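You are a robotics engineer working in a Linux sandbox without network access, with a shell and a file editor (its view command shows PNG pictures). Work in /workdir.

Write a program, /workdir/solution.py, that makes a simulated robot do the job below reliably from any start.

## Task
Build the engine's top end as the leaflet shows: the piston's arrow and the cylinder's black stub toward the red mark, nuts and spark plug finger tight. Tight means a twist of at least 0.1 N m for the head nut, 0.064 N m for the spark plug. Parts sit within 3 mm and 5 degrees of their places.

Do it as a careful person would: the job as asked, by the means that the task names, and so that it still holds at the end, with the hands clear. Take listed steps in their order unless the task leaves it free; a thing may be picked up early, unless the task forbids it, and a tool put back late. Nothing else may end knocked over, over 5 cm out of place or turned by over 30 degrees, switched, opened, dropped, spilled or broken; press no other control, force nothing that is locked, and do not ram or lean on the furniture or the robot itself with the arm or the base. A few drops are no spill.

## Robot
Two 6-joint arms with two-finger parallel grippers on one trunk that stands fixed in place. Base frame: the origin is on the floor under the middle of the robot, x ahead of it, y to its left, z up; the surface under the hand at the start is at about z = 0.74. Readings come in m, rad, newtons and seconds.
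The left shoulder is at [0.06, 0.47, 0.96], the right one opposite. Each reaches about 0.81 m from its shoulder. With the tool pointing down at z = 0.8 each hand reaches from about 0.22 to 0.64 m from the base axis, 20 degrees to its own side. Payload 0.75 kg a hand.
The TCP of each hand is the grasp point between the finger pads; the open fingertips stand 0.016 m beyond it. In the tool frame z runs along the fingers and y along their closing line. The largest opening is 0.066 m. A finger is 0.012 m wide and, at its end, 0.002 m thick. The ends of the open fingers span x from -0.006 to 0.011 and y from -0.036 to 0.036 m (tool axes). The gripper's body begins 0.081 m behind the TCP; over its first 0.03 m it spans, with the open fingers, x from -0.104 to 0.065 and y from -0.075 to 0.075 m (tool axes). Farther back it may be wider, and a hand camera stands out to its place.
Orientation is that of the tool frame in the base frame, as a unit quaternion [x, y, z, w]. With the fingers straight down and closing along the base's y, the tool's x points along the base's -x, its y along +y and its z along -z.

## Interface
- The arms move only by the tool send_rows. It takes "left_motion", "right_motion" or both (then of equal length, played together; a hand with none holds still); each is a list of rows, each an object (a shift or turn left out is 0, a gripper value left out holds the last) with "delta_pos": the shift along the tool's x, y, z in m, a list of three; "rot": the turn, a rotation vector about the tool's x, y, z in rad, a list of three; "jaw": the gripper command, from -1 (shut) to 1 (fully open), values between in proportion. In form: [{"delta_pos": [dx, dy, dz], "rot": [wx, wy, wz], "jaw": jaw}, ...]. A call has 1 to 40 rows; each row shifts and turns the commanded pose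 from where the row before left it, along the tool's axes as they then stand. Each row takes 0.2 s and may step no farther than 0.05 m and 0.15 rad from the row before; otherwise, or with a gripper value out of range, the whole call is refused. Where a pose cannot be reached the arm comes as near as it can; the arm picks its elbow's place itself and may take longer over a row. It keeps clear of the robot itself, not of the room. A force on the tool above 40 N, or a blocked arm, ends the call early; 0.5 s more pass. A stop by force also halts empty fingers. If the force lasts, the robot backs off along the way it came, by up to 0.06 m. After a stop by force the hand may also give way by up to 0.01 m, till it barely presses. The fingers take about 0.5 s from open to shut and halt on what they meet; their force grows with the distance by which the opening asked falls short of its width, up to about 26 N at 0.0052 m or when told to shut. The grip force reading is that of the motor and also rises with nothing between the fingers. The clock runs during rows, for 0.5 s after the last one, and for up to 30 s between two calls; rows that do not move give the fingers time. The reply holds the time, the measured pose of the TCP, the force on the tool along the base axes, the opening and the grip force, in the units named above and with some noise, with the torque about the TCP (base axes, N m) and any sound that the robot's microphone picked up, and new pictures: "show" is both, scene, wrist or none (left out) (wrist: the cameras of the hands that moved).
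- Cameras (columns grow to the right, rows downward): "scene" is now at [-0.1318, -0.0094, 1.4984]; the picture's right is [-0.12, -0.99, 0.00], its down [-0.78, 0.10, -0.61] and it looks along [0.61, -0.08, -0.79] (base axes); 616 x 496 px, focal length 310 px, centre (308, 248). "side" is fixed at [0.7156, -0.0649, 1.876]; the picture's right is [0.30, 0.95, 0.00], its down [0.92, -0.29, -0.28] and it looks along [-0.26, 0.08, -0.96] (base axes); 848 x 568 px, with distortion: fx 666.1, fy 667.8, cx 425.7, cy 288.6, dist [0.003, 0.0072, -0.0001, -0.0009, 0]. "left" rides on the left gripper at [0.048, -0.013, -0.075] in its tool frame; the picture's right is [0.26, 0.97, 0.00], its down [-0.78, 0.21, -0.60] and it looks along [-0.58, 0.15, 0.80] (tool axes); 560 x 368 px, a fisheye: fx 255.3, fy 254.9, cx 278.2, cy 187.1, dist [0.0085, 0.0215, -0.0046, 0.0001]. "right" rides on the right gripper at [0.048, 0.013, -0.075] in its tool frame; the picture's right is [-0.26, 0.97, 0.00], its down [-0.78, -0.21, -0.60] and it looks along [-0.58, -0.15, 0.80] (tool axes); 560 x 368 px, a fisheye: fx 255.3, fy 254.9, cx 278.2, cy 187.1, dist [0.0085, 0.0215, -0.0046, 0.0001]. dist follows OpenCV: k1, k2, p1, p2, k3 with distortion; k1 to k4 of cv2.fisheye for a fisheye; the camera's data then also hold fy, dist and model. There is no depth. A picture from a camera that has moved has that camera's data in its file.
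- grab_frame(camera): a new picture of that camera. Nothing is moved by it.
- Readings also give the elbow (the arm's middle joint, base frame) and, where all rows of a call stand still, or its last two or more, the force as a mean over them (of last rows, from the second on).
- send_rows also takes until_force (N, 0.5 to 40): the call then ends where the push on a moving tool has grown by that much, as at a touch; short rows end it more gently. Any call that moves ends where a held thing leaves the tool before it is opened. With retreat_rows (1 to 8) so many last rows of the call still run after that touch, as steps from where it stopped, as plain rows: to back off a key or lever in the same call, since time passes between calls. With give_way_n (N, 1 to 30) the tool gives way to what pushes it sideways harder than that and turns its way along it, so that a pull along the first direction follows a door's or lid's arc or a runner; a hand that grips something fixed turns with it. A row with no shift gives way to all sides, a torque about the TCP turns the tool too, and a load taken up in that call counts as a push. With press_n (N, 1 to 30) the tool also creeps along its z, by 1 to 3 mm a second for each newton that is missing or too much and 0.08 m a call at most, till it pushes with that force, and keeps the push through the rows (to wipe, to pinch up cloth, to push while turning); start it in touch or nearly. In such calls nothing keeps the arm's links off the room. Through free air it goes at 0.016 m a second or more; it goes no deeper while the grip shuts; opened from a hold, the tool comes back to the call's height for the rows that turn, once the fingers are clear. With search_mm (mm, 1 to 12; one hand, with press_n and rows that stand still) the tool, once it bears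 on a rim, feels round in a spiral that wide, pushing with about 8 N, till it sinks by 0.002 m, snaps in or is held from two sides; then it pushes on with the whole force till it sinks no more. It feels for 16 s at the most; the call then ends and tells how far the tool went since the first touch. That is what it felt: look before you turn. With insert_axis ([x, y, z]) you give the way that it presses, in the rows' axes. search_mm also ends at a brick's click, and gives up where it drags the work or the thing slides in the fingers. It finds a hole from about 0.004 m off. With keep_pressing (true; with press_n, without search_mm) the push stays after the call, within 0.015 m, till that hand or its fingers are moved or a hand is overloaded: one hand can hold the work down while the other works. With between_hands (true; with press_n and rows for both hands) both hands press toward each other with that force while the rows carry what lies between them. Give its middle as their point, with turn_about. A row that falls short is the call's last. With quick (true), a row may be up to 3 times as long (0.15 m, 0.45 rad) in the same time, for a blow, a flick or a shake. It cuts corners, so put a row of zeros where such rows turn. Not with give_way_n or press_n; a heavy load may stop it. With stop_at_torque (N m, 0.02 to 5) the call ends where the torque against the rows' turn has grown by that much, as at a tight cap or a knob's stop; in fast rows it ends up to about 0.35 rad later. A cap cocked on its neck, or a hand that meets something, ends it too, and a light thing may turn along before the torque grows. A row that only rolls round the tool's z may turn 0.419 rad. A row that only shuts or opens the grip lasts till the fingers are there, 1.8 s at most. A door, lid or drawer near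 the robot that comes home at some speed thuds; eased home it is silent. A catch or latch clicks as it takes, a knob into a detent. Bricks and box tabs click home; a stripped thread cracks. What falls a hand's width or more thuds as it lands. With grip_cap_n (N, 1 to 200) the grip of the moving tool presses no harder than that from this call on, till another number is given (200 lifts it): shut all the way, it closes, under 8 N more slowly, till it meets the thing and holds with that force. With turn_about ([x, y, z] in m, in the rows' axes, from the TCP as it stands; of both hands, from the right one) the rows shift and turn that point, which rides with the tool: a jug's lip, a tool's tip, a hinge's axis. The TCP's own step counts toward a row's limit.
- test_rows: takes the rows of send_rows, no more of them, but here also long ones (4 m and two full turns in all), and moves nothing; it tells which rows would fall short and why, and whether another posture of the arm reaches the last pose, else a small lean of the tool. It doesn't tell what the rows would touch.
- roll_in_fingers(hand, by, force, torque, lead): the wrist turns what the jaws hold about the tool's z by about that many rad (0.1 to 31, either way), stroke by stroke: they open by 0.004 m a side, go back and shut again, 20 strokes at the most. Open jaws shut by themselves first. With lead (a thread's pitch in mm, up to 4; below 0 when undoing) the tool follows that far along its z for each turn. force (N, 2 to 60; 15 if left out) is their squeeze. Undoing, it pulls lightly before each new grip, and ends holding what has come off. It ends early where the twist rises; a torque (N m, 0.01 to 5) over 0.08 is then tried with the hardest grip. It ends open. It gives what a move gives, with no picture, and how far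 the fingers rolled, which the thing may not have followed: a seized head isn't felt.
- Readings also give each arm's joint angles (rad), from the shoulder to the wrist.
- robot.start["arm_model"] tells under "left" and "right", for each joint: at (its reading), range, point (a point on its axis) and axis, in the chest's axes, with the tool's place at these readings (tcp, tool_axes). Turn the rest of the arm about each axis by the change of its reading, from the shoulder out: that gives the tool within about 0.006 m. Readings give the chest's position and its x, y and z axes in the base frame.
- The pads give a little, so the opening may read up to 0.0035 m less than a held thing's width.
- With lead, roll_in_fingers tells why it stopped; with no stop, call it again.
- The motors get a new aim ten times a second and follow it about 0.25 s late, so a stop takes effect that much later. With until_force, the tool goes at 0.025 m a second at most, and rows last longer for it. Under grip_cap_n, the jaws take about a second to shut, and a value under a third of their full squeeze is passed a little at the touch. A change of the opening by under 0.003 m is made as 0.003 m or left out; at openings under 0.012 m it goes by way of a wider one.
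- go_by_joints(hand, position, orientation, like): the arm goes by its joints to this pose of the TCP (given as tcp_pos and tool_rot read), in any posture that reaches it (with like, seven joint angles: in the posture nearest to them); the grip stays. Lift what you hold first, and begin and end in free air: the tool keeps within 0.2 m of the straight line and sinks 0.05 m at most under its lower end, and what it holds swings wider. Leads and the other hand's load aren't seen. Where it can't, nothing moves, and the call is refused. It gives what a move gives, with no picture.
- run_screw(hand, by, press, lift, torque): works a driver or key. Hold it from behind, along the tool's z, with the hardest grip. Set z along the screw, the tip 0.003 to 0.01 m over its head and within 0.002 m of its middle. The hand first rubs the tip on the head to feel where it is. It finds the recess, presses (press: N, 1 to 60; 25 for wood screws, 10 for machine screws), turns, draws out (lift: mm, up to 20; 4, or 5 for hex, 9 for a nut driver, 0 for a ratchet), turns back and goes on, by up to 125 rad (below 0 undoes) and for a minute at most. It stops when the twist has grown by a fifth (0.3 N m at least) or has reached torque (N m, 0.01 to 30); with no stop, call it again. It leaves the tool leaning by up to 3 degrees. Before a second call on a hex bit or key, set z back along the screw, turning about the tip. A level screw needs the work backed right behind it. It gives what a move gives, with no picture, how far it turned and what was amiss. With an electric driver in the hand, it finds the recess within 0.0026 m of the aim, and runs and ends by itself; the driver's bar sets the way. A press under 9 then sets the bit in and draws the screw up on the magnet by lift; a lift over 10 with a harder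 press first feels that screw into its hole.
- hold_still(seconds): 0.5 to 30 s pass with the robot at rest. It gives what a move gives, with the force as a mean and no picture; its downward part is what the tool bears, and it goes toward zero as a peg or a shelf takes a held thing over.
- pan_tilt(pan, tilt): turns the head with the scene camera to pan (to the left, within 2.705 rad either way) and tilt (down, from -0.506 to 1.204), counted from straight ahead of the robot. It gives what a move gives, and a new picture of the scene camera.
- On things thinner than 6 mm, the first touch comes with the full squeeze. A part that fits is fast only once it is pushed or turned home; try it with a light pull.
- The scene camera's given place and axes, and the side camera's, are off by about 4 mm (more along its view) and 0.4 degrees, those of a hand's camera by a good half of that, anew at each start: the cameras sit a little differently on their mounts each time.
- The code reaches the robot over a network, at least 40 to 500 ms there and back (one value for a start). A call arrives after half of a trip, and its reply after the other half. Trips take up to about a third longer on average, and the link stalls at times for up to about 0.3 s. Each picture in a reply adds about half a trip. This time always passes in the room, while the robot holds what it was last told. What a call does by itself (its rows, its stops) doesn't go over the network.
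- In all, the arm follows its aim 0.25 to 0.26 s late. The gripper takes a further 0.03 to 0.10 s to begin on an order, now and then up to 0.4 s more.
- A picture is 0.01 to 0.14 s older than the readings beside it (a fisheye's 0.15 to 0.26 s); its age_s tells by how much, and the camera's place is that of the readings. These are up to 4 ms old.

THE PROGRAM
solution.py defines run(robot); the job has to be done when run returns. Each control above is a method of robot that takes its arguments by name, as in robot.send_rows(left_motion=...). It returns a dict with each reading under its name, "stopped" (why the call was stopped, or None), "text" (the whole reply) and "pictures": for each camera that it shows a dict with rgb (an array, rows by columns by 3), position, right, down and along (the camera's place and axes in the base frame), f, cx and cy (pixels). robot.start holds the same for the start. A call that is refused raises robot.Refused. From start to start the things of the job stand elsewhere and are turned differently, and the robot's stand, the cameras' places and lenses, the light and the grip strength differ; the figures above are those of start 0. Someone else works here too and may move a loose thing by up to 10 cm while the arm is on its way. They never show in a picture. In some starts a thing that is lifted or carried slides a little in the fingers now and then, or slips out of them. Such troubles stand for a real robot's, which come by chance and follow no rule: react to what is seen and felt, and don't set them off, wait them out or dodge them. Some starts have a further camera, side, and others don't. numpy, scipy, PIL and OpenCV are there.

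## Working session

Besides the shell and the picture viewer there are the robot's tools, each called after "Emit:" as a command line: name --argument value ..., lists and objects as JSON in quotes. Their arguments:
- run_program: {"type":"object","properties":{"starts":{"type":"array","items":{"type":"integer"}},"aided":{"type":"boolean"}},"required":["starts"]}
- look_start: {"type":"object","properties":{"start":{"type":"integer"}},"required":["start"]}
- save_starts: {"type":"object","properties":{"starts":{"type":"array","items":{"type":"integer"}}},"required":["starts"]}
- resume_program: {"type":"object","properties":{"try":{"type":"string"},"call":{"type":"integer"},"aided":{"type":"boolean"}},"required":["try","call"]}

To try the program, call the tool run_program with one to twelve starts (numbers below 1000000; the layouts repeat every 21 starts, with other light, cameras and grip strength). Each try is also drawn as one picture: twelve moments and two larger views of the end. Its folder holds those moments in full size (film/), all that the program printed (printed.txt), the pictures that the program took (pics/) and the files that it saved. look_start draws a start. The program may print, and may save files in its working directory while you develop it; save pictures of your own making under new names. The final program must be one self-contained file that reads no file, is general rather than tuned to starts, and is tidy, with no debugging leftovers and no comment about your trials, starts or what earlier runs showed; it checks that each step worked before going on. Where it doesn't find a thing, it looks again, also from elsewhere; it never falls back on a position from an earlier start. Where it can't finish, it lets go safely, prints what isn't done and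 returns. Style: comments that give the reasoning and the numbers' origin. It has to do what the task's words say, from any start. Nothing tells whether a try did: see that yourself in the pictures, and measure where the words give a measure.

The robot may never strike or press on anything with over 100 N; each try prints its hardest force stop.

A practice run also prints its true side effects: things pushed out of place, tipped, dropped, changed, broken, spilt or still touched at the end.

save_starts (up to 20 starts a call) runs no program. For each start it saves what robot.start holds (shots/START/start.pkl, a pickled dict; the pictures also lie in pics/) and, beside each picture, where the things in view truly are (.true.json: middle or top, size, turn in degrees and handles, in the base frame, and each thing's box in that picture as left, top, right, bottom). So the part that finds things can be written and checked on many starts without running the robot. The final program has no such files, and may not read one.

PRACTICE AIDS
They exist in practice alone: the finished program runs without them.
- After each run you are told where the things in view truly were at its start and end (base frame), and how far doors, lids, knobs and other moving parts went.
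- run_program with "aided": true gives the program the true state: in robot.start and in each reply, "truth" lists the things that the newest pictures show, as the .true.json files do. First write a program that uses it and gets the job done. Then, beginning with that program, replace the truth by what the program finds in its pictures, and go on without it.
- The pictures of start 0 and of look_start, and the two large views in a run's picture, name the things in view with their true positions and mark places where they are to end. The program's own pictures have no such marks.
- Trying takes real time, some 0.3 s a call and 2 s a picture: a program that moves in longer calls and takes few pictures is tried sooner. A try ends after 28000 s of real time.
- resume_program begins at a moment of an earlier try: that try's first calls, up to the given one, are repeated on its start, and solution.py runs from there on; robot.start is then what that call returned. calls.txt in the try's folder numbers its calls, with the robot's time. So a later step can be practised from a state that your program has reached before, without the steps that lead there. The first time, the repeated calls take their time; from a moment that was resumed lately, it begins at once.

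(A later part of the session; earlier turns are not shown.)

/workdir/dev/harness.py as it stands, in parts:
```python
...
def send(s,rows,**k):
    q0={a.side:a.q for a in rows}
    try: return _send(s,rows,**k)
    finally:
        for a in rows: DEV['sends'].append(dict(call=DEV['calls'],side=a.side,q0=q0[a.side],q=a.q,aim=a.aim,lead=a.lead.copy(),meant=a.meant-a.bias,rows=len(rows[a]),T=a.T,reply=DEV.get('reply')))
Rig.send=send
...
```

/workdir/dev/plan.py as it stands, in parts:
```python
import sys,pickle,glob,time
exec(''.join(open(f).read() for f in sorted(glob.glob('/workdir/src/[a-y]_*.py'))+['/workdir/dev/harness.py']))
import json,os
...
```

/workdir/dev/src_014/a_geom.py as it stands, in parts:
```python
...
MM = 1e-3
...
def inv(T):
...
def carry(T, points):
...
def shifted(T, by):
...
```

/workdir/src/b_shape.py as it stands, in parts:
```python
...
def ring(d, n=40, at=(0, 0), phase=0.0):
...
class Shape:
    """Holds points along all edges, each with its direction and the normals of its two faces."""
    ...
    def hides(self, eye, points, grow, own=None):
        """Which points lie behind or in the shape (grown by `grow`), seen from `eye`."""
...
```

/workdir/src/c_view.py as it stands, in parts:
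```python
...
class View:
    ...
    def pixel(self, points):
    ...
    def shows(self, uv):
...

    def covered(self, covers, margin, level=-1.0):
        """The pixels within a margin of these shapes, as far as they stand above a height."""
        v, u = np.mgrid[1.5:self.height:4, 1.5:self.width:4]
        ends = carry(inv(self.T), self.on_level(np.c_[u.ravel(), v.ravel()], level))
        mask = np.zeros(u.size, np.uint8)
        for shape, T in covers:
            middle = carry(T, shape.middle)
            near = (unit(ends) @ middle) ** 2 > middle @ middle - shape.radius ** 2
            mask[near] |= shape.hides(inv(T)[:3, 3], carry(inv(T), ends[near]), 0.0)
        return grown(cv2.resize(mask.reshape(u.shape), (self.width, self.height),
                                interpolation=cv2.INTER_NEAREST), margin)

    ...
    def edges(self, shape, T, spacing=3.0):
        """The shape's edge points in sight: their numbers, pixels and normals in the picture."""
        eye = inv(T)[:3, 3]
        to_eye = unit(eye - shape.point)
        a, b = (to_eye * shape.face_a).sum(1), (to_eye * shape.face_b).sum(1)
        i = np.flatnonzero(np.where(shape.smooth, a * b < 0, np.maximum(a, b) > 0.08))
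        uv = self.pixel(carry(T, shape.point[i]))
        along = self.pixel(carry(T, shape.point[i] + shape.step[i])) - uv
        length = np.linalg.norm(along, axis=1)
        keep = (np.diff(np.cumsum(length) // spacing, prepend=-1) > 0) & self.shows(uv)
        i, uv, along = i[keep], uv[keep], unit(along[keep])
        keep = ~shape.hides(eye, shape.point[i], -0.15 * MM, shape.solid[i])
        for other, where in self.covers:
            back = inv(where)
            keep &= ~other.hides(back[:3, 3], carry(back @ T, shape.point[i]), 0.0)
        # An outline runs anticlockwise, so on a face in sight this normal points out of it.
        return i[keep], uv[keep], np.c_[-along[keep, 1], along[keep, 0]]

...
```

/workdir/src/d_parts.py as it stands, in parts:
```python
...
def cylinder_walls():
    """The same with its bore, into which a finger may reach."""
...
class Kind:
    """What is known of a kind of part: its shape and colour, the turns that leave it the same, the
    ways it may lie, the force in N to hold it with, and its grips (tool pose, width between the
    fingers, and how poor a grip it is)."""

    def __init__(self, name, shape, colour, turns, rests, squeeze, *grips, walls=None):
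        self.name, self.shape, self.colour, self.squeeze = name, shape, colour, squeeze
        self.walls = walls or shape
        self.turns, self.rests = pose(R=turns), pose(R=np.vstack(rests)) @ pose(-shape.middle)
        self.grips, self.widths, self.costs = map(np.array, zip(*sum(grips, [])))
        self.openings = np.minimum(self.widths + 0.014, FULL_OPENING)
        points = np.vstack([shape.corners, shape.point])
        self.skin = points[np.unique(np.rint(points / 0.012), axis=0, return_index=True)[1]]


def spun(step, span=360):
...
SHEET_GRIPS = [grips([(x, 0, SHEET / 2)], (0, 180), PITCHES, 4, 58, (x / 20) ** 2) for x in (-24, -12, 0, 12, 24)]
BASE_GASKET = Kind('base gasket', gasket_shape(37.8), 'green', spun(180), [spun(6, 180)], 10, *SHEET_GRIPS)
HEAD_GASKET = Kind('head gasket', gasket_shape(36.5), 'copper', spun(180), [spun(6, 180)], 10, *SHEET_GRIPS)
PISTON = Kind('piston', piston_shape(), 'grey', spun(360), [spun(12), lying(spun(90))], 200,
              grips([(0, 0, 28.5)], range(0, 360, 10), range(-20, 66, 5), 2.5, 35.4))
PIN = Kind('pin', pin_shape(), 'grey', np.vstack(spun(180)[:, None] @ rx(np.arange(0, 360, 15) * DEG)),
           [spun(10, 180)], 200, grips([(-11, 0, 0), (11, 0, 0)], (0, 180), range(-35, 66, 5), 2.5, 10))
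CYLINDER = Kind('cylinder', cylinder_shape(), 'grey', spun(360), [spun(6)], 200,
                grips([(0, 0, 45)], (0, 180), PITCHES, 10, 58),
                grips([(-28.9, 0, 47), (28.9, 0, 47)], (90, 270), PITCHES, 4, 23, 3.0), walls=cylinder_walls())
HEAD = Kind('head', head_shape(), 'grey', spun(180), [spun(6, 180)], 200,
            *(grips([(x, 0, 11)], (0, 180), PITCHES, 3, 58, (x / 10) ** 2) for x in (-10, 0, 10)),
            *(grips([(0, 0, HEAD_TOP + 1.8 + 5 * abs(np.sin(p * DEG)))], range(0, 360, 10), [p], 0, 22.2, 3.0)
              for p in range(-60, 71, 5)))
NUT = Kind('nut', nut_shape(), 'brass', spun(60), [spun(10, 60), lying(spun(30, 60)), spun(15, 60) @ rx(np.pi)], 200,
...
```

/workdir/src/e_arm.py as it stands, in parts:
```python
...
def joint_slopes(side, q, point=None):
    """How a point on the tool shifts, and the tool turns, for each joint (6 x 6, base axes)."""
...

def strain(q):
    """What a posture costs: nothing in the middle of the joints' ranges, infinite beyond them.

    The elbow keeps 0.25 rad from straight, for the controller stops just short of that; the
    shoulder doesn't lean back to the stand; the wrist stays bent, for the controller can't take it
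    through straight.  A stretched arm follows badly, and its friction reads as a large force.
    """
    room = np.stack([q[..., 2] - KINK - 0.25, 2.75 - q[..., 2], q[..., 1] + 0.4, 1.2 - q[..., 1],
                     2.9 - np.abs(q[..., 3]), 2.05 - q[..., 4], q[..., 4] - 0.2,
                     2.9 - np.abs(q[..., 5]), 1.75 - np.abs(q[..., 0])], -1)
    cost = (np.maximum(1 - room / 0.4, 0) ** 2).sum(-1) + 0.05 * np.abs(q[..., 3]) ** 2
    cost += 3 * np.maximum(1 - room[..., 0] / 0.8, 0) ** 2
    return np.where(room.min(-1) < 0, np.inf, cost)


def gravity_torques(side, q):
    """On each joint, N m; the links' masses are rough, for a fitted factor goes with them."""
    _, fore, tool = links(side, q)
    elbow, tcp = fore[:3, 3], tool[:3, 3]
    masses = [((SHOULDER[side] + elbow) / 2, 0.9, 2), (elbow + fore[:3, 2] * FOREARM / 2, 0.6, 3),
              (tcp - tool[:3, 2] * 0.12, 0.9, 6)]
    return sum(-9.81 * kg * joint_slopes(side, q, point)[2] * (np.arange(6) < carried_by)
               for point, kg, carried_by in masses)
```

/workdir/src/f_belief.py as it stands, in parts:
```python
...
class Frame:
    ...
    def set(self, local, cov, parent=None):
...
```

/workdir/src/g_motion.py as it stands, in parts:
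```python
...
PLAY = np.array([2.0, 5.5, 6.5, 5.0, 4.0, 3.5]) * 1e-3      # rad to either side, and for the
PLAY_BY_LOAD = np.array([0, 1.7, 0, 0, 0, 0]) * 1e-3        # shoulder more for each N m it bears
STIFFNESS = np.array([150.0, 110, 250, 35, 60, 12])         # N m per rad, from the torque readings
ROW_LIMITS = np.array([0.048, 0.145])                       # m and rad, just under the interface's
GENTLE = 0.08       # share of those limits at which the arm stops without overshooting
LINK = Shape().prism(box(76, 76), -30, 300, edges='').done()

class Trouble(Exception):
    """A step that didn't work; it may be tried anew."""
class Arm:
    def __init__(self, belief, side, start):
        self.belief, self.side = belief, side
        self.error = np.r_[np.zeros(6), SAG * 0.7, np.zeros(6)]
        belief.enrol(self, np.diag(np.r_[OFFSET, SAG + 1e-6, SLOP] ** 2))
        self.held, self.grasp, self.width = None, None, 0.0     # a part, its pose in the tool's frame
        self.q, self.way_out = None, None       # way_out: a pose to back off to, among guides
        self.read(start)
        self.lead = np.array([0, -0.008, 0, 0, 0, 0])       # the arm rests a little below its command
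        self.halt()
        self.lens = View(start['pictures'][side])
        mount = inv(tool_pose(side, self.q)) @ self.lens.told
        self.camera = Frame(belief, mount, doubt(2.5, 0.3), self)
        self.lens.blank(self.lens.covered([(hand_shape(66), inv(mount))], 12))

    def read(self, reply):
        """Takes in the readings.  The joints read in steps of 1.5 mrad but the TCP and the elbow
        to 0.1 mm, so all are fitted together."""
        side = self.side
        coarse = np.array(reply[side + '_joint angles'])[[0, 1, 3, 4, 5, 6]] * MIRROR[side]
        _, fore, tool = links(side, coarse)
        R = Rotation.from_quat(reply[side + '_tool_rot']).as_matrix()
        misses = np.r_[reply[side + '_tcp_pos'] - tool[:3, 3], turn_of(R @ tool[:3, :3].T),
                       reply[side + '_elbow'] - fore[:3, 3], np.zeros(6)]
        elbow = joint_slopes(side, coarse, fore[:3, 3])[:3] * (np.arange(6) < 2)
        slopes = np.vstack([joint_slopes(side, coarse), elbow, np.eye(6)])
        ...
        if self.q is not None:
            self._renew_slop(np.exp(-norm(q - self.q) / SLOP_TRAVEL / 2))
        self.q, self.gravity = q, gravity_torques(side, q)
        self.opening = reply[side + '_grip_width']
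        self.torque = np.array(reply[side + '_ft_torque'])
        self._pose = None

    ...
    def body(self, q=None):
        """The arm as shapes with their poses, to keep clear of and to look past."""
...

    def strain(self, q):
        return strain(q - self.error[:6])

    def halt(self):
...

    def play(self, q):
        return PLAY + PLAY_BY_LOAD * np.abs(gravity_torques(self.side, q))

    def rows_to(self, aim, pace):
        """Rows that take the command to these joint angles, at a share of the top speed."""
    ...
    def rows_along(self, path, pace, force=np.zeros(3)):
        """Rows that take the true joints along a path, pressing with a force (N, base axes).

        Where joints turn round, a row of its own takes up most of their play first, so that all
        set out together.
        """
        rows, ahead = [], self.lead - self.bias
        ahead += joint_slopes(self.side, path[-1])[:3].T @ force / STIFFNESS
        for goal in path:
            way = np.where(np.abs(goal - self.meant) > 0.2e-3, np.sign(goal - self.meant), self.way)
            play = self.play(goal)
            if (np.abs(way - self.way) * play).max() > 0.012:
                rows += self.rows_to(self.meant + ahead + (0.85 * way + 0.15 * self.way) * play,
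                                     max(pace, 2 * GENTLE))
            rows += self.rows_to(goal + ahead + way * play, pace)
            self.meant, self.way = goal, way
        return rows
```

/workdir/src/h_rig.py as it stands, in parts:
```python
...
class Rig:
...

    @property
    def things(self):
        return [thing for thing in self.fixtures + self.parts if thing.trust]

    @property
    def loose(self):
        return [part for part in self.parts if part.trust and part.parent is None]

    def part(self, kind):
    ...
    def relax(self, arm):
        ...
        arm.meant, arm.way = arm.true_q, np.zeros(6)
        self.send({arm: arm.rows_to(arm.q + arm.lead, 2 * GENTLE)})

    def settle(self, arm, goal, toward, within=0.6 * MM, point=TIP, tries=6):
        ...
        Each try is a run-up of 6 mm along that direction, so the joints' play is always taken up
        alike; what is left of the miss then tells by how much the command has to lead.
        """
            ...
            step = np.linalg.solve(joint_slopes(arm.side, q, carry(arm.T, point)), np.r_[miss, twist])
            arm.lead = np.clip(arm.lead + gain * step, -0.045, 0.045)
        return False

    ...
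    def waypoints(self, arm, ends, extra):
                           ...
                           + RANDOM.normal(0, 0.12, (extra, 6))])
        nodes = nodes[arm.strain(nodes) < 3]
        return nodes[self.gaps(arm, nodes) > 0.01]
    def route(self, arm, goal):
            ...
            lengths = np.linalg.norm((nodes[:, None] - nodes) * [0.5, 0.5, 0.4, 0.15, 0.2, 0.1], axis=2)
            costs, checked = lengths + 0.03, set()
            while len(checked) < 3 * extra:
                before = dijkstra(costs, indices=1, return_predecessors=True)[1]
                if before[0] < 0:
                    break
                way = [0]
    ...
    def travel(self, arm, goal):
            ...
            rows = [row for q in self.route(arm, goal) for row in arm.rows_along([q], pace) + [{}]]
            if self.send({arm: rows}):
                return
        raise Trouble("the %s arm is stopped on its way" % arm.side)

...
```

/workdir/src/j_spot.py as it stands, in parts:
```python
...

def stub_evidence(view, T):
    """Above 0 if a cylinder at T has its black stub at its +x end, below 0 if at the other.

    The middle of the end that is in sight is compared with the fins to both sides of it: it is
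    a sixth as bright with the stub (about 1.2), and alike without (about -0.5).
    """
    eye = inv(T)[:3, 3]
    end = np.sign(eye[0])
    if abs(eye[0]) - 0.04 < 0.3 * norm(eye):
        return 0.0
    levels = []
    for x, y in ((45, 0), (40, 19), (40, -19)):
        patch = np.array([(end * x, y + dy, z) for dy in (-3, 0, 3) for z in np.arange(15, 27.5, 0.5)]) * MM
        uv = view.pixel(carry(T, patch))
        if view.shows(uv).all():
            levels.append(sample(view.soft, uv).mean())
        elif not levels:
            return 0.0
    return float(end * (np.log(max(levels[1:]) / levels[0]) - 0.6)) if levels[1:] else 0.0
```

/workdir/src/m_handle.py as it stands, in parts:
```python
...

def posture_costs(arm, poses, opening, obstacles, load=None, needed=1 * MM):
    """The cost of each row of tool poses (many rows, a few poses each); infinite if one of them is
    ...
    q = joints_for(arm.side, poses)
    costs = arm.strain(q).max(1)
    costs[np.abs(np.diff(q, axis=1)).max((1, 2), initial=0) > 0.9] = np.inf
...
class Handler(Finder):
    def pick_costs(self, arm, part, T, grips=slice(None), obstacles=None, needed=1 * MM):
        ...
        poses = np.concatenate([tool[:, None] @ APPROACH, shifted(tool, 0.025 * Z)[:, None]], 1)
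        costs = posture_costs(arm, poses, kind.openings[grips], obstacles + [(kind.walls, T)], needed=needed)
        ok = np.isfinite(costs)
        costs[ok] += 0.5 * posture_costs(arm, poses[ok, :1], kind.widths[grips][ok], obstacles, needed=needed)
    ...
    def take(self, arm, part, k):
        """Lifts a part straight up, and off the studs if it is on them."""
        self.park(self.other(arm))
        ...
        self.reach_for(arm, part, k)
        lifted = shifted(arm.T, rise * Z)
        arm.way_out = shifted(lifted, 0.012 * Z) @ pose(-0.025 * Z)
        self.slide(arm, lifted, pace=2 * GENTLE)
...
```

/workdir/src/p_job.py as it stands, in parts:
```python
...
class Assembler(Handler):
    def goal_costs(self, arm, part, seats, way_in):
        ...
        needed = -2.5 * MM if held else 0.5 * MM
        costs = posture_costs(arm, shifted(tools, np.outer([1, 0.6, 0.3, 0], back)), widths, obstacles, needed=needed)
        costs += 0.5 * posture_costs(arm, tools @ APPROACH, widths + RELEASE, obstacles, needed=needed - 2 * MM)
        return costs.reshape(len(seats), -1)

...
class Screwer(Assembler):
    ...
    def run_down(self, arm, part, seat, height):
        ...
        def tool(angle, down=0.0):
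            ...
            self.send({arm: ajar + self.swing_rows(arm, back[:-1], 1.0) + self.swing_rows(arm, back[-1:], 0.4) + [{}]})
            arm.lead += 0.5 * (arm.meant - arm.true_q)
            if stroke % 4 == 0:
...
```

View /workdir/view/a.png

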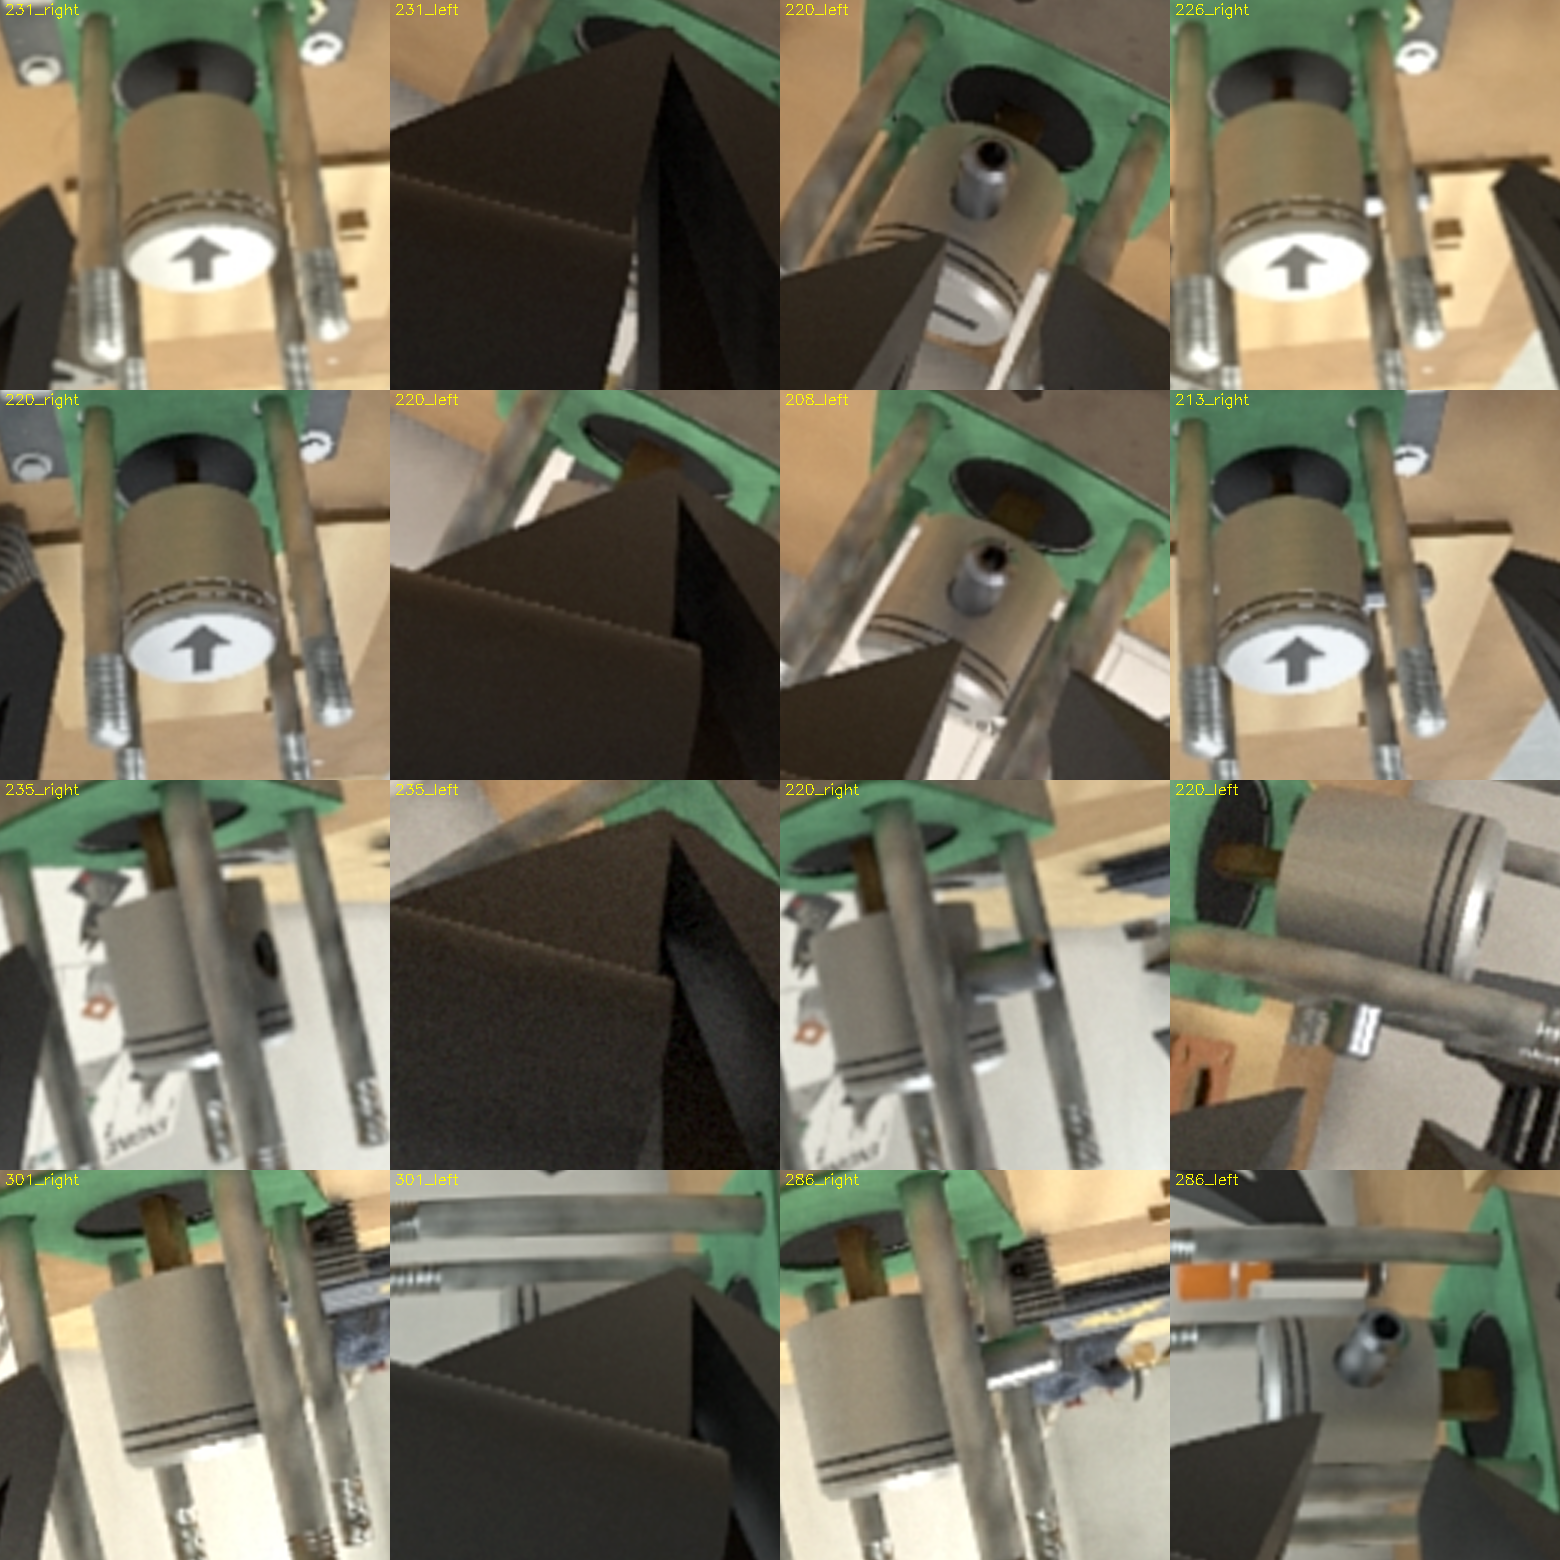

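```bash
cd /workdir; cp -r src /tmp/src_016; python - <<'E'
import re
def sub(f,a,b,n=1):
    s=open(f).read(); assert s.count(a)>=1,(f,a); 
    if n==1: assert s.count(a)==1,(f,a,s.count(a))
    open(f,'w').write(s.replace(a,b))
# ---- weights
f='src/d_parts.py'
sub(f,'''ways it may lie, the force in N to hold it with, and its grips (tool pose, width between the
    fingers, and how poor a grip it is)."""

    def __init__(self, name, shape, colour, turns, rests, squeeze, *grips, walls=None):
        self.name, self.shape, self.colour, self.squeeze = name, shape, colour, squeeze
        self.walls = walls or shape
''','''ways it may lie, its grips (tool pose, width between the fingers, and how poor a grip it is),
    the force to hold it with, and its weight as the shoulder's sag tells it, both in N."""

    def __init__(self, name, shape, colour, turns, rests, *grips, squeeze=200, weight=0.0, walls=None):
        self.name, self.shape, self.colour, self.walls = name, shape, colour, walls or shape
        self.squeeze, self.weight = squeeze, weight
''')
s=open(f).read()
s=s.replace("[spun(6, 180)], 10, *SHEET_GRIPS)","[spun(6, 180)], *SHEET_GRIPS, squeeze=10)")
s=s.replace("], 200,\n","],\n").replace("[spun(10, 180)], 200, grips","[spun(10, 180)], grips")
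s=s.replace("range(-20, 66, 5), 2.5, 35.4))","range(-20, 66, 5), 2.5, 35.4), weight=0.5)")
s=s.replace("4, 23, 3.0), walls=cylinder_walls())","4, 23, 3.0),\n                weight=3.3, walls=cylinder_walls())")
s=s.replace("              for p in range(-60, 71, 5)))","              for p in range(-60, 71, 5)), weight=1.3)")
open(f,'w').write(s)
f='src/e_arm.py'
sub(f,'''def strain(q):
    """What a posture costs: nothing in the middle of the joints' ranges, infinite beyond them.
''','''def strain(q, weight=0.0):
    """What a posture costs: nothing in the middle of the joints' ranges, infinite beyond them.
''')
sub(f,'''through straight.  A stretched arm follows badly, and its friction reads as a large force.
''','''through straight.  A stretched arm follows badly, and its friction reads as a large force, the
    more so under a weight.
''')
sub(f,"    cost += 3 * np.maximum(1 - room[..., 0] / 0.8, 0) ** 2\n","    cost += 3 * (np.maximum(1 - room[..., 0] / 0.8, 0) ** 2 + weight * np.maximum(1 - room[..., 0] / 0.55, 0) ** 2)\n")
sub(f,"def gravity_torques(side, q):","def gravity_torques(side, q, weight):")
sub(f,"(tcp - tool[:3, 2] * 0.12, 0.9, 6)]","(tcp - tool[:3, 2] * 0.12, 0.9, 6), (tcp + tool[:3, 2] * 0.02, weight / 9.81, 6)]")
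f='src/g_motion.py'
sub(f,"ROW_LIMITS =","REST_LEAD = np.array([0, -0.008, 0, 0, 0, 0])               # the arm rests a little below its command\nROW_LIMITS =")
sub(f,"        self.lead = np.array([0, -0.008, 0, 0, 0, 0])       # the arm rests a little below its command\n","")
sub(f,"gravity_torques(side, q)\n        self.opening","gravity_torques(side, q, self.weight)\n        self.opening")
sub(f,'''    def strain(self, q):
        return strain(q - self.error[:6])
''','''    @property
    def weight(self):
        return 0.0 if self.held is None else self.held.kind.weight

    def strain(self, q, weight=0.0):
        return strain(q - self.error[:6], weight)
''')
sub(f,'''    def play(self, q):
        return PLAY + PLAY_BY_LOAD * np.abs(gravity_torques(self.side, q))
''','''    def anchor(self):
        """Rows are steps, and their small errors add up.  At rest in free air the command is no
        farther from the arm than friction allows; what seems to be more is put down to them."""
        middle, play = self.q + self.lead(self.q), 1.2 * self.play(self.q)
        self.aim = np.clip(self.aim, middle - play, middle + play)

    def play(self, q):
        return PLAY + PLAY_BY_LOAD * np.abs(gravity_torques(self.side, q, self.weight))

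    def lead(self, q, force=np.zeros(3)):
        """By how much the command must lead to bear what is held, and to press with a force."""
        return REST_LEAD + joint_slopes(self.side, q)[:3].T @ (force + self.weight * Z) / STIFFNESS
''')
sub(f,'''        Where joints turn round, a row of its own takes up most of their play first, so that all
        set out together.
        """
        rows, ahead = [], self.lead - self.bias
        ahead += joint_slopes(self.side, path[-1])[:3].T @ force / STIFFNESS
        for goal in path:
            way = np.where(np.abs(goal - self.meant) > 0.2e-3, np.sign(goal - self.meant), self.way)
            play = self.play(goal)
            if (np.abs(way - self.way) * play).max() > 0.012:
                rows += self.rows_to(self.meant + ahead + (0.85 * way + 0.15 * self.way) * play,
                                     max(pace, 2 * GENTLE))
            rows += self.rows_to(goal + ahead + way * play, pace)
''','''        Where joints turn round, a row of its own takes up most of their play first, so that all
        set out together.  In a stretched arm, a joint that stands still is eased off.
        """
        rows = []
        for goal in path:
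            idle = self.way * (min(goal[2], self.meant[2]) > STRETCHED)
            way = np.where(np.abs(goal - self.meant) > 0.2e-3, np.sign(goal - self.meant), idle)
            play = self.play(goal)
            if (np.abs(way - self.way) * play).max() > 0.012:
                aim = self.meant + self.lead(self.meant, force) + (0.85 * way + 0.15 * self.way) * play
                rows += self.rows_to(aim - self.bias, max(pace, 2 * GENTLE))
            rows += self.rows_to(goal + self.lead(goal, force) + way * play - self.bias, pace)
''')
sub(f,"LINK = Shape()","""# Under this angle of the elbow, and with a load, the friction of shoulder and elbow reads as more
# than the 40 N that stop a move, if they turn opposite ways.
STRETCHED = 0.7
LINK = Shape()""")
f='src/h_rig.py'
sub(f,"arm.rows_to(arm.q + arm.lead, 2 * GENTLE)","arm.rows_to(arm.q + arm.lead(arm.q), 2 * GENTLE)")
sub(f,"alike; what is left of the miss then tells by how much the command has to lead.","alike; what is left of the miss then tells how far the command is from where it was thought.")
sub(f,"            arm.lead = np.clip(arm.lead + gain * step, -0.045, 0.045)\n","            arm.aim = arm.aim - np.clip(gain * step, -0.03, 0.03)\n")
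sub(f,"nodes = nodes[arm.strain(nodes) < 3]","nodes = nodes[arm.strain(nodes) < min(arm.strain(ends).max(), 3) + 2.5]")
sub(f,"""            costs, checked = lengths + 0.03, set()
""","""            costs, checked = lengths + 0.03, set()
            if arm.weight > 1:
                shoulder, elbow = (np.subtract.outer(nodes[:, k], nodes[:, k]) for k in (1, 2))
                costs += (shoulder * elbow < -1e-9) & (np.minimum.outer(nodes[:, 2], nodes[:, 2]) < STRETCHED)
""")
sub(f,"""            if self.send({arm: rows}):
                return
        raise Trouble("the %s arm is stopped""","""            if self.send({arm: rows}):
                return arm.anchor()
        raise Trouble("the %s arm is stopped""")
f='src/p_job.py'
sub(f,"arm.lead += 0.5 * (arm.meant - arm.true_q)","arm.aim = arm.aim - 0.5 * (arm.meant - arm.true_q)")
sub(f,"widths, obstacles, needed=needed)\n        costs += 0.5","widths, obstacles,\n                              needed=needed, weight=part.kind.weight)\n        costs += 0.5")
f='src/m_handle.py'
sub(f,"load=None, needed=1 * MM):","load=None, needed=1 * MM, weight=0.0):")
sub(f,"costs = arm.strain(q).max(1)","costs = arm.strain(q, weight).max(1)")
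sub(f,"obstacles + [(kind.walls, T)], needed=needed)","obstacles + [(kind.walls, T)],\n                              needed=needed, weight=kind.weight)")
sub(f,'''        lifted = shifted(arm.T, rise * Z)
''','''        if arm.q[2] < STRETCHED and arm.weight > 1 and rise == 0.02:
            arm.way_out = None
            return self.send({arm: arm.rows_along([arm.meant - np.eye(6)[1] * 0.07], 2 * GENTLE)})
        lifted = shifted(arm.T, rise * Z)
''')
sub(f,'''"""Lifts a part straight up, and off the studs if it is on them."""''','''"""Lifts a part straight up, and off the studs if it is on them; a stretched arm lifts a
        heavy one by its shoulder alone."""''')
s=open('dev/harness.py').read().replace("lead=a.lead.copy()","lead=a.lead(a.q)+a.way*a.play(a.q)"); open('dev/harness.py','w').write(s)

# ---- stub
f='src/j_spot.py'
s=open(f).read(); s=s[:s.index("def stub_evidence")]+'''def stub_evidence(view, T):
    """Up to 0.5 for each end that speaks for a cylinder at T having its stub at +x, as much below
    0 for each that speaks against it.

    Fins in the shade are as dark as the stub, so it is only looked for where it would stand out
    from the body.  There it is a third as bright as what lies beyond it, and bare table 0.85 times.
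    """
    eye, evidence = inv(T)[:3, 3], 0.0
    disc = np.vstack([ring(d, 2 * d, (0, 20.5)) for d in (4, 8, 12, 16)])
    for end in (1, -1):
        patches = []
        for xs in (np.arange(42, 49, 0.5), np.arange(54, 62, 0.5)):
            points = np.vstack([np.insert(disc, 0, end * x, axis=1) for x in xs]) * MM
            free = ~CYLINDER.walls.hides(eye, 2 * points - eye, 1 * MM) & view.sees(carry(T, points), 2 * MM)
            u, v = np.unique(np.rint(view.pixel(carry(T, points[free]))).astype(int), axis=0).T
            patches.append(view.soft[v, u].mean(1) + 1)
        pixels = min(map(len, patches))
        if pixels:
            darker = np.log(np.percentile(patches[1], 80) / np.median(patches[0]))
            evidence += end * np.clip(darker - 0.6, -0.5, 0.5) * min(pixels / 25, 1)
    return evidence
'''
open(f,'w').write(s)
f='src/c_view.py'
sub(f,'''    def covered(self, covers''','''    def sees(self, points, margin=0.0):
        """Which points are in the picture, and not behind one of its covers."""
        seen = self.shows(self.pixel(points))
        for shape, T in self.covers:
            seen &= ~shape.hides(inv(T)[:3, 3], carry(inv(T), points), margin)
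        return seen

    def covered(self, covers''')
sub(f,'''        keep = ~shape.hides(eye, shape.point[i], -0.15 * MM, shape.solid[i])
        for other, where in self.covers:
            back = inv(where)
            keep &= ~other.hides(back[:3, 3], carry(back @ T, shape.point[i]), 0.0)
''','''        keep = ~shape.hides(eye, shape.point[i], -0.15 * MM, shape.solid[i]) & self.sees(carry(T, shape.point[i]))
''')
E
grep -n "lead" src/*.py | cut -c1-140; grep -n "Kind(" -A3 src/d_parts.py | tail -32
```

```text
src/g_motion.py:5:# until its command is ahead by a certain play, so the command leads on the side that it moves to.
src/g_motion.py:115:        middle, play = self.q + self.lead(self.q), 1.2 * self.play(self.q)
src/g_motion.py:121:    def lead(self, q, force=np.zeros(3)):
src/g_motion.py:122:        """By how much the command must lead to bear what is held, and to press with a force."""
src/g_motion.py:150:                aim = self.meant + self.lead(self.meant, force) + (0.85 * way + 0.15 * self.way) * play
src/g_motion.py:152:            rows += self.rows_to(goal + self.lead(goal, force) + way * play - self.bias, pace)
src/h_rig.py:118:        self.send({arm: arm.rows_to(arm.q + arm.lead(arm.q), 2 * GENTLE)})
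207:BASE_GASKET = Kind('base gasket', gasket_shape(37.8), 'green', spun(180), [spun(6, 180)], *SHEET_GRIPS, squeeze=10)
208:HEAD_GASKET = Kind('head gasket', gasket_shape(36.5), 'copper', spun(180), [spun(6, 180)], *SHEET_GRIPS, squeeze=10)
209:PISTON = Kind('piston', piston_shape(), 'grey', spun(360), [spun(12), lying(spun(90))],
210-              grips([(0, 0, 28.5)], range(0, 360, 10), range(-20, 66, 5), 2.5, 35.4), weight=0.5)
211:PIN = Kind('pin', pin_shape(), 'grey', np.vstack(spun(180)[:, None] @ rx(np.arange(0, 360, 15) * DEG)),
212-           [spun(10, 180)], grips([(-11, 0, 0), (11, 0, 0)], (0, 180), range(-35, 66, 5), 2.5, 10))
213:CYLINDER = Kind('cylinder', cylinder_shape(), 'grey', spun(360), [spun(6)],
214-                grips([(0, 0, 45)], (0, 180), PITCHES, 10, 58),
215-                grips([(-28.9, 0, 47), (28.9, 0, 47)], (90, 270), PITCHES, 4, 23, 3.0),
216-                weight=3.3, walls=cylinder_walls())
217:HEAD = Kind('head', head_shape(), 'grey', spun(180), [spun(6, 180)],
218-            *(grips([(x, 0, 11)], (0, 180), PITCHES, 3, 58, (x / 10) ** 2) for x in (-10, 0, 10)),
219-            *(grips([(0, 0, HEAD_TOP + 1.8 + 5 * abs(np.sin(p * DEG)))], range(0, 360, 10), [p], 0, 22.2, 3.0)
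220-              for p in range(-60, 71, 5)), weight=1.3)
221:NUT = Kind('nut', nut_shape(), 'brass', spun(60), [spun(10, 60), lying(spun(30, 60)), spun(15, 60) @ rx(np.pi)],
222-           grips([(0, 0, 11)], range(0, 360, 60), ALL_PITCHES, 2, 13),
223-           grips([(0, 0, 10)], range(30, 360, 60), ALL_PITCHES, 2, 15, 2.0))
224:PLUG = Kind('plug', plug_shape(), 'grey', spun(60), [lying(spun(30, 60))],
225-            grips([(0, 0, 22)], range(0, 360, 60), ALL_PITCHES, 2.5, 16),
226-            grips([(0, 0, 35)], range(0, 360, 15), range(-110, 111, 10), 3, 12.2, 0.5))
227-# The large ones come first, so that no small part is seen in a large one's details.
```

```bash
cd /workdir; wc -l src/*; cat dev/build.sh; cat dev/main.py; cat dev/harness.py
```

```text
   125 src/a_geom.py
   121 src/b_shape.py
   238 src/c_view.py
   228 src/d_parts.py
    73 src/e_arm.py
    85 src/f_belief.py
   154 src/g_motion.py
   301 src/h_rig.py
   125 src/j_spot.py
   281 src/k_find.py
   294 src/m_handle.py
   461 src/p_job.py
  2486 total
#!/bin/bash
# usage: build.sh "step step ..." [run snapname]
cd /workdir; cat src/[a-y]_*.py dev/harness.py ${MAIN:-dev/main.py} > solution.py
echo "TODO='$1'.split()" >> solution.py
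if [ -n "$2" ]; then f=$(ls runs/$2/snap_$3_*.b64); n=${f##*_}; n=${n%.b64}; echo "RESUME=('$(cat $f)',$n)" >> solution.py; echo resume $2 call $n; fi
python -m py_compile solution.py && wc -l solution.py
RESUME=None
def main(robot):
    job=restore(robot,*RESUME) if RESUME else Job(robot)
    if not RESUME: job.next=0
    steps=job.steps()
    while job.next<min(len(steps),int(TODO[0])):
        name,step=steps[job.next]; note('=====',name)
        if not job.attempt(step,4): note('GAVE UP',name); print('GAVE UP',name); break
        job.next+=1; snapshot(job,'s%d'%job.next)
    for arm in job.arms: job.attempt(lambda: job.clear_off(arm),3)

# ---------------- dev harness ----------------
import pickle, time, traceback, base64, zlib
np.set_printoptions(linewidth=200,suppress=True,precision=3)
DEV=dict(lines=[],fits=[],calls=0,t=0,truth={},sends=[],cpu=0)
def note(*a):
    DEV['lines'].append('%4d %4.0f '%(DEV['calls'],DEV['t'])+' '.join(('%.4g'%x if isinstance(x,float) else str(x)) for x in a))
def mmdeg(c): return '['+' '.join('%.1f'%x for x in np.r_[c[:3]*1e3,c[3:]/DEG])+']'
def grip_name(G):
    z=G[:3,2]; y=G[:3,1]; x=np.cross(y,Z)
    return 'at%s az%.0f p%.0f'%(np.round(carry(G,TIP)*1e3),heading(x)/DEG,np.arctan2(z@x,-z[2])/DEG)
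NAMES={'base gasket':'green base gasket','head gasket':'copper head gasket','piston':'piston','pin':'wrist pin','cylinder':'finned cylinder','head':'cylinder head','nut':'head nut','plug':'spark plug'}
def truth_off(job,thing):
    c=[t for t in DEV['truth'].get('last',[]) if t['name']==NAMES[thing.kind.name]]
    if not c: return ''
    m=thing.middle if thing.kind is not CYLINDER else carry(thing.T,[0,0,0.027])
    t=min(c,key=lambda t:norm(t['centre']-m))
    return 'TRUE %s yaw %s/%.0f tilt %s/%.0f est-true %s'%(np.round(carry(inv(job.engine.T),t['centre'])*1e3),t['yaw'],heading(thing.T[:3,0])/DEG,t['tilt'],np.arccos(np.clip(thing.T[2,2],-1,1))/DEG,np.round((m-t['centre'])*1e3,1))
class Spy:
    def __init__(s,r): s._r=r; s.start=r.start; s.Refused=r.Refused
    def __getattr__(s,n):
        f=getattr(s._r,n)
        def g(**k):
            r=f(**k); DEV['calls']+=1; DEV['t']=r.get('t',DEV['t'])
            if r.get('truth'): DEV['truth']['last']=r['truth']
            for c,p in r.get('pictures',{}).items(): p['name']='%03d_%s'%(DEV['calls'],c)
            if r.get('stopped'): note('STOPPED',r['stopped'][:70],r['left_contact_force'],r['right_contact_force'])
            for l in r['text'].split('\n'):
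                if l and not l.startswith(('t:','left_','right_','chest','head pan','left joints','right joints','truth','taken','stops so far','stopped in row')) and not r.get('pictures'): note('TEXT',l[:200])
            DEV['reply']={a:b for a,b in r.items() if a not in('pictures','text')}
            return r
        return g
_vi=View.__init__
def _init(s,p): _vi(s,p); s.pic=p
View.__init__=_init
def _label(f): return f.kind.name if getattr(f,'kind',None) else 'hand '+f.side if isinstance(f,Arm) else 'engine' if f.shape is ENGINE else 'leaflet' if f.shape is LEAFLET else 'board'
def _shape_key(sh):
    for k,v in globals().items():
        if v is sh: return k
        if isinstance(v,Kind) and v.shape is sh: return k+'.shape'
    return None
PICS={}
_track=Rig.track
def track(s,view,frame,*a,**k):
    prior=inv(view.camera.T)@frame.T
    f=_track(s,view,frame,*a,**k); own=frame is view.camera.parent
    name=view.pic.get('name','000')
    if name not in PICS: PICS[name]={**view.pic,'rgb':cv2.imencode('.png',view.rgb)[1]}
    hands={id(a.shape):'hand_shape(%.1f)'%(a.opening/MM) for a in s.arms}
    key=lambda sh: hands.get(id(sh)) or _shape_key(sh)
    DEV['fits'].append(dict(pic=name,what=_label(frame),shape=key(frame.shape),T=f.T,prior=prior,cov=f.cov,score=f.score,count=f.count,good=f.good,surprise=f.surprise,cam=view.camera.T,covers=[(key(sh),T) for sh,T in view.covers],truth=DEV['truth'].get('last'),held=isinstance(getattr(frame,'parent',None),Arm)))
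    if not own or not f.good: note('  fit',name,_label(frame),'%.2f n%d s%.1f'%(f.score,f.count,f.surprise),'' if f.good else 'BAD',mmdeg(change_between(prior,f.T)))
    return f
Rig.track=track
_send=Rig.send
def send(s,rows,**k):
    q0={a.side:a.q for a in rows}
    try: return _send(s,rows,**k)
    finally:
        for a in rows: DEV['sends'].append(dict(call=DEV['calls'],side=a.side,q0=q0[a.side],q=a.q,aim=a.aim,lead=a.lead(a.q)+a.way*a.play(a.q),meant=a.meant-a.bias,rows=len(rows[a]),T=a.T,reply=DEV.get('reply')))
Rig.send=send
_settle=Rig.settle
def settle(s,arm,goal,toward,within=0.6*MM,point=TIP,tries=6):
    n=DEV['calls']; r=_settle(s,arm,goal,toward,within,point,tries)
    if within<=1*MM: note('  settle',arm.side,DEV['calls']-n,'calls',r,mmdeg(np.r_[carry(arm.T,point)-carry(goal,point),turn_of(arm.T[:3,:3]@goal[:3,:3].T)]))
    return r
Rig.settle=settle
import io
def _named():
    g=globals(); d={}
    for k,v in g.items():
        if isinstance(v,(Shape,Kind,type)): d[k]=v
        if isinstance(v,Kind): d[k+'.shape']=v.shape
    return d
def snapshot(job,name):
    ids={id(v):k for k,v in _named().items()}; ids[id(job.robot)]='ROBOT'; ids.update({id(a.lens):'LENS'+a.side for a in job.arms})
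    f=io.BytesIO(); p=pickle.Pickler(f); p.persistent_id=lambda o: ids.get(id(o)); p.dump(job)
    open('snap_%s_%d.b64'%(name,DEV['calls']),'w').write(base64.b64encode(zlib.compress(f.getvalue())).decode()); note('SNAP',name)
def restore(robot,text,calls):
    d={**_named(),'ROBOT':robot,'LENSleft':None,'LENSright':None}; u=pickle.Unpickler(io.BytesIO(zlib.decompress(base64.b64decode(text)))); u.persistent_load=d.get
    DEV['calls']=calls; DEV['truth']['last']=robot.start.get('truth',[]); job=u.load()
    pics=robot.send_rows(left_motion=[{}],right_motion=[{}],show='wrist')['pictures']
    for a in job.arms: a.lens=View(pics[a.side]); a.lens.blank(a.lens.covered([(hand_shape(66),inv(a.camera.local))],12))
    return job
def dump():
    open('notes.txt','w').write('\n'.join(DEV['lines'])+'\n')
    pickle.dump(dict(fits=DEV['fits'],sends=DEV['sends'],pics=PICS,extra=DEV.get('extra')),open('dev.pkl','wb'))
def run(robot):
    t0=time.process_time()
    try: main(Spy(robot))
    except Exception:
        import sys; e=sys.exc_info(); tb="EXC %r at "%e[1]+" < ".join("%s:%d"%(f.name,f.lineno) for f in traceback.extract_tb(e[2])[::-1][:6]); note(tb); print(tb)
    finally:
        note('END cpu',time.process_time()-t0); print(DEV['lines'][-1]); dump()
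```

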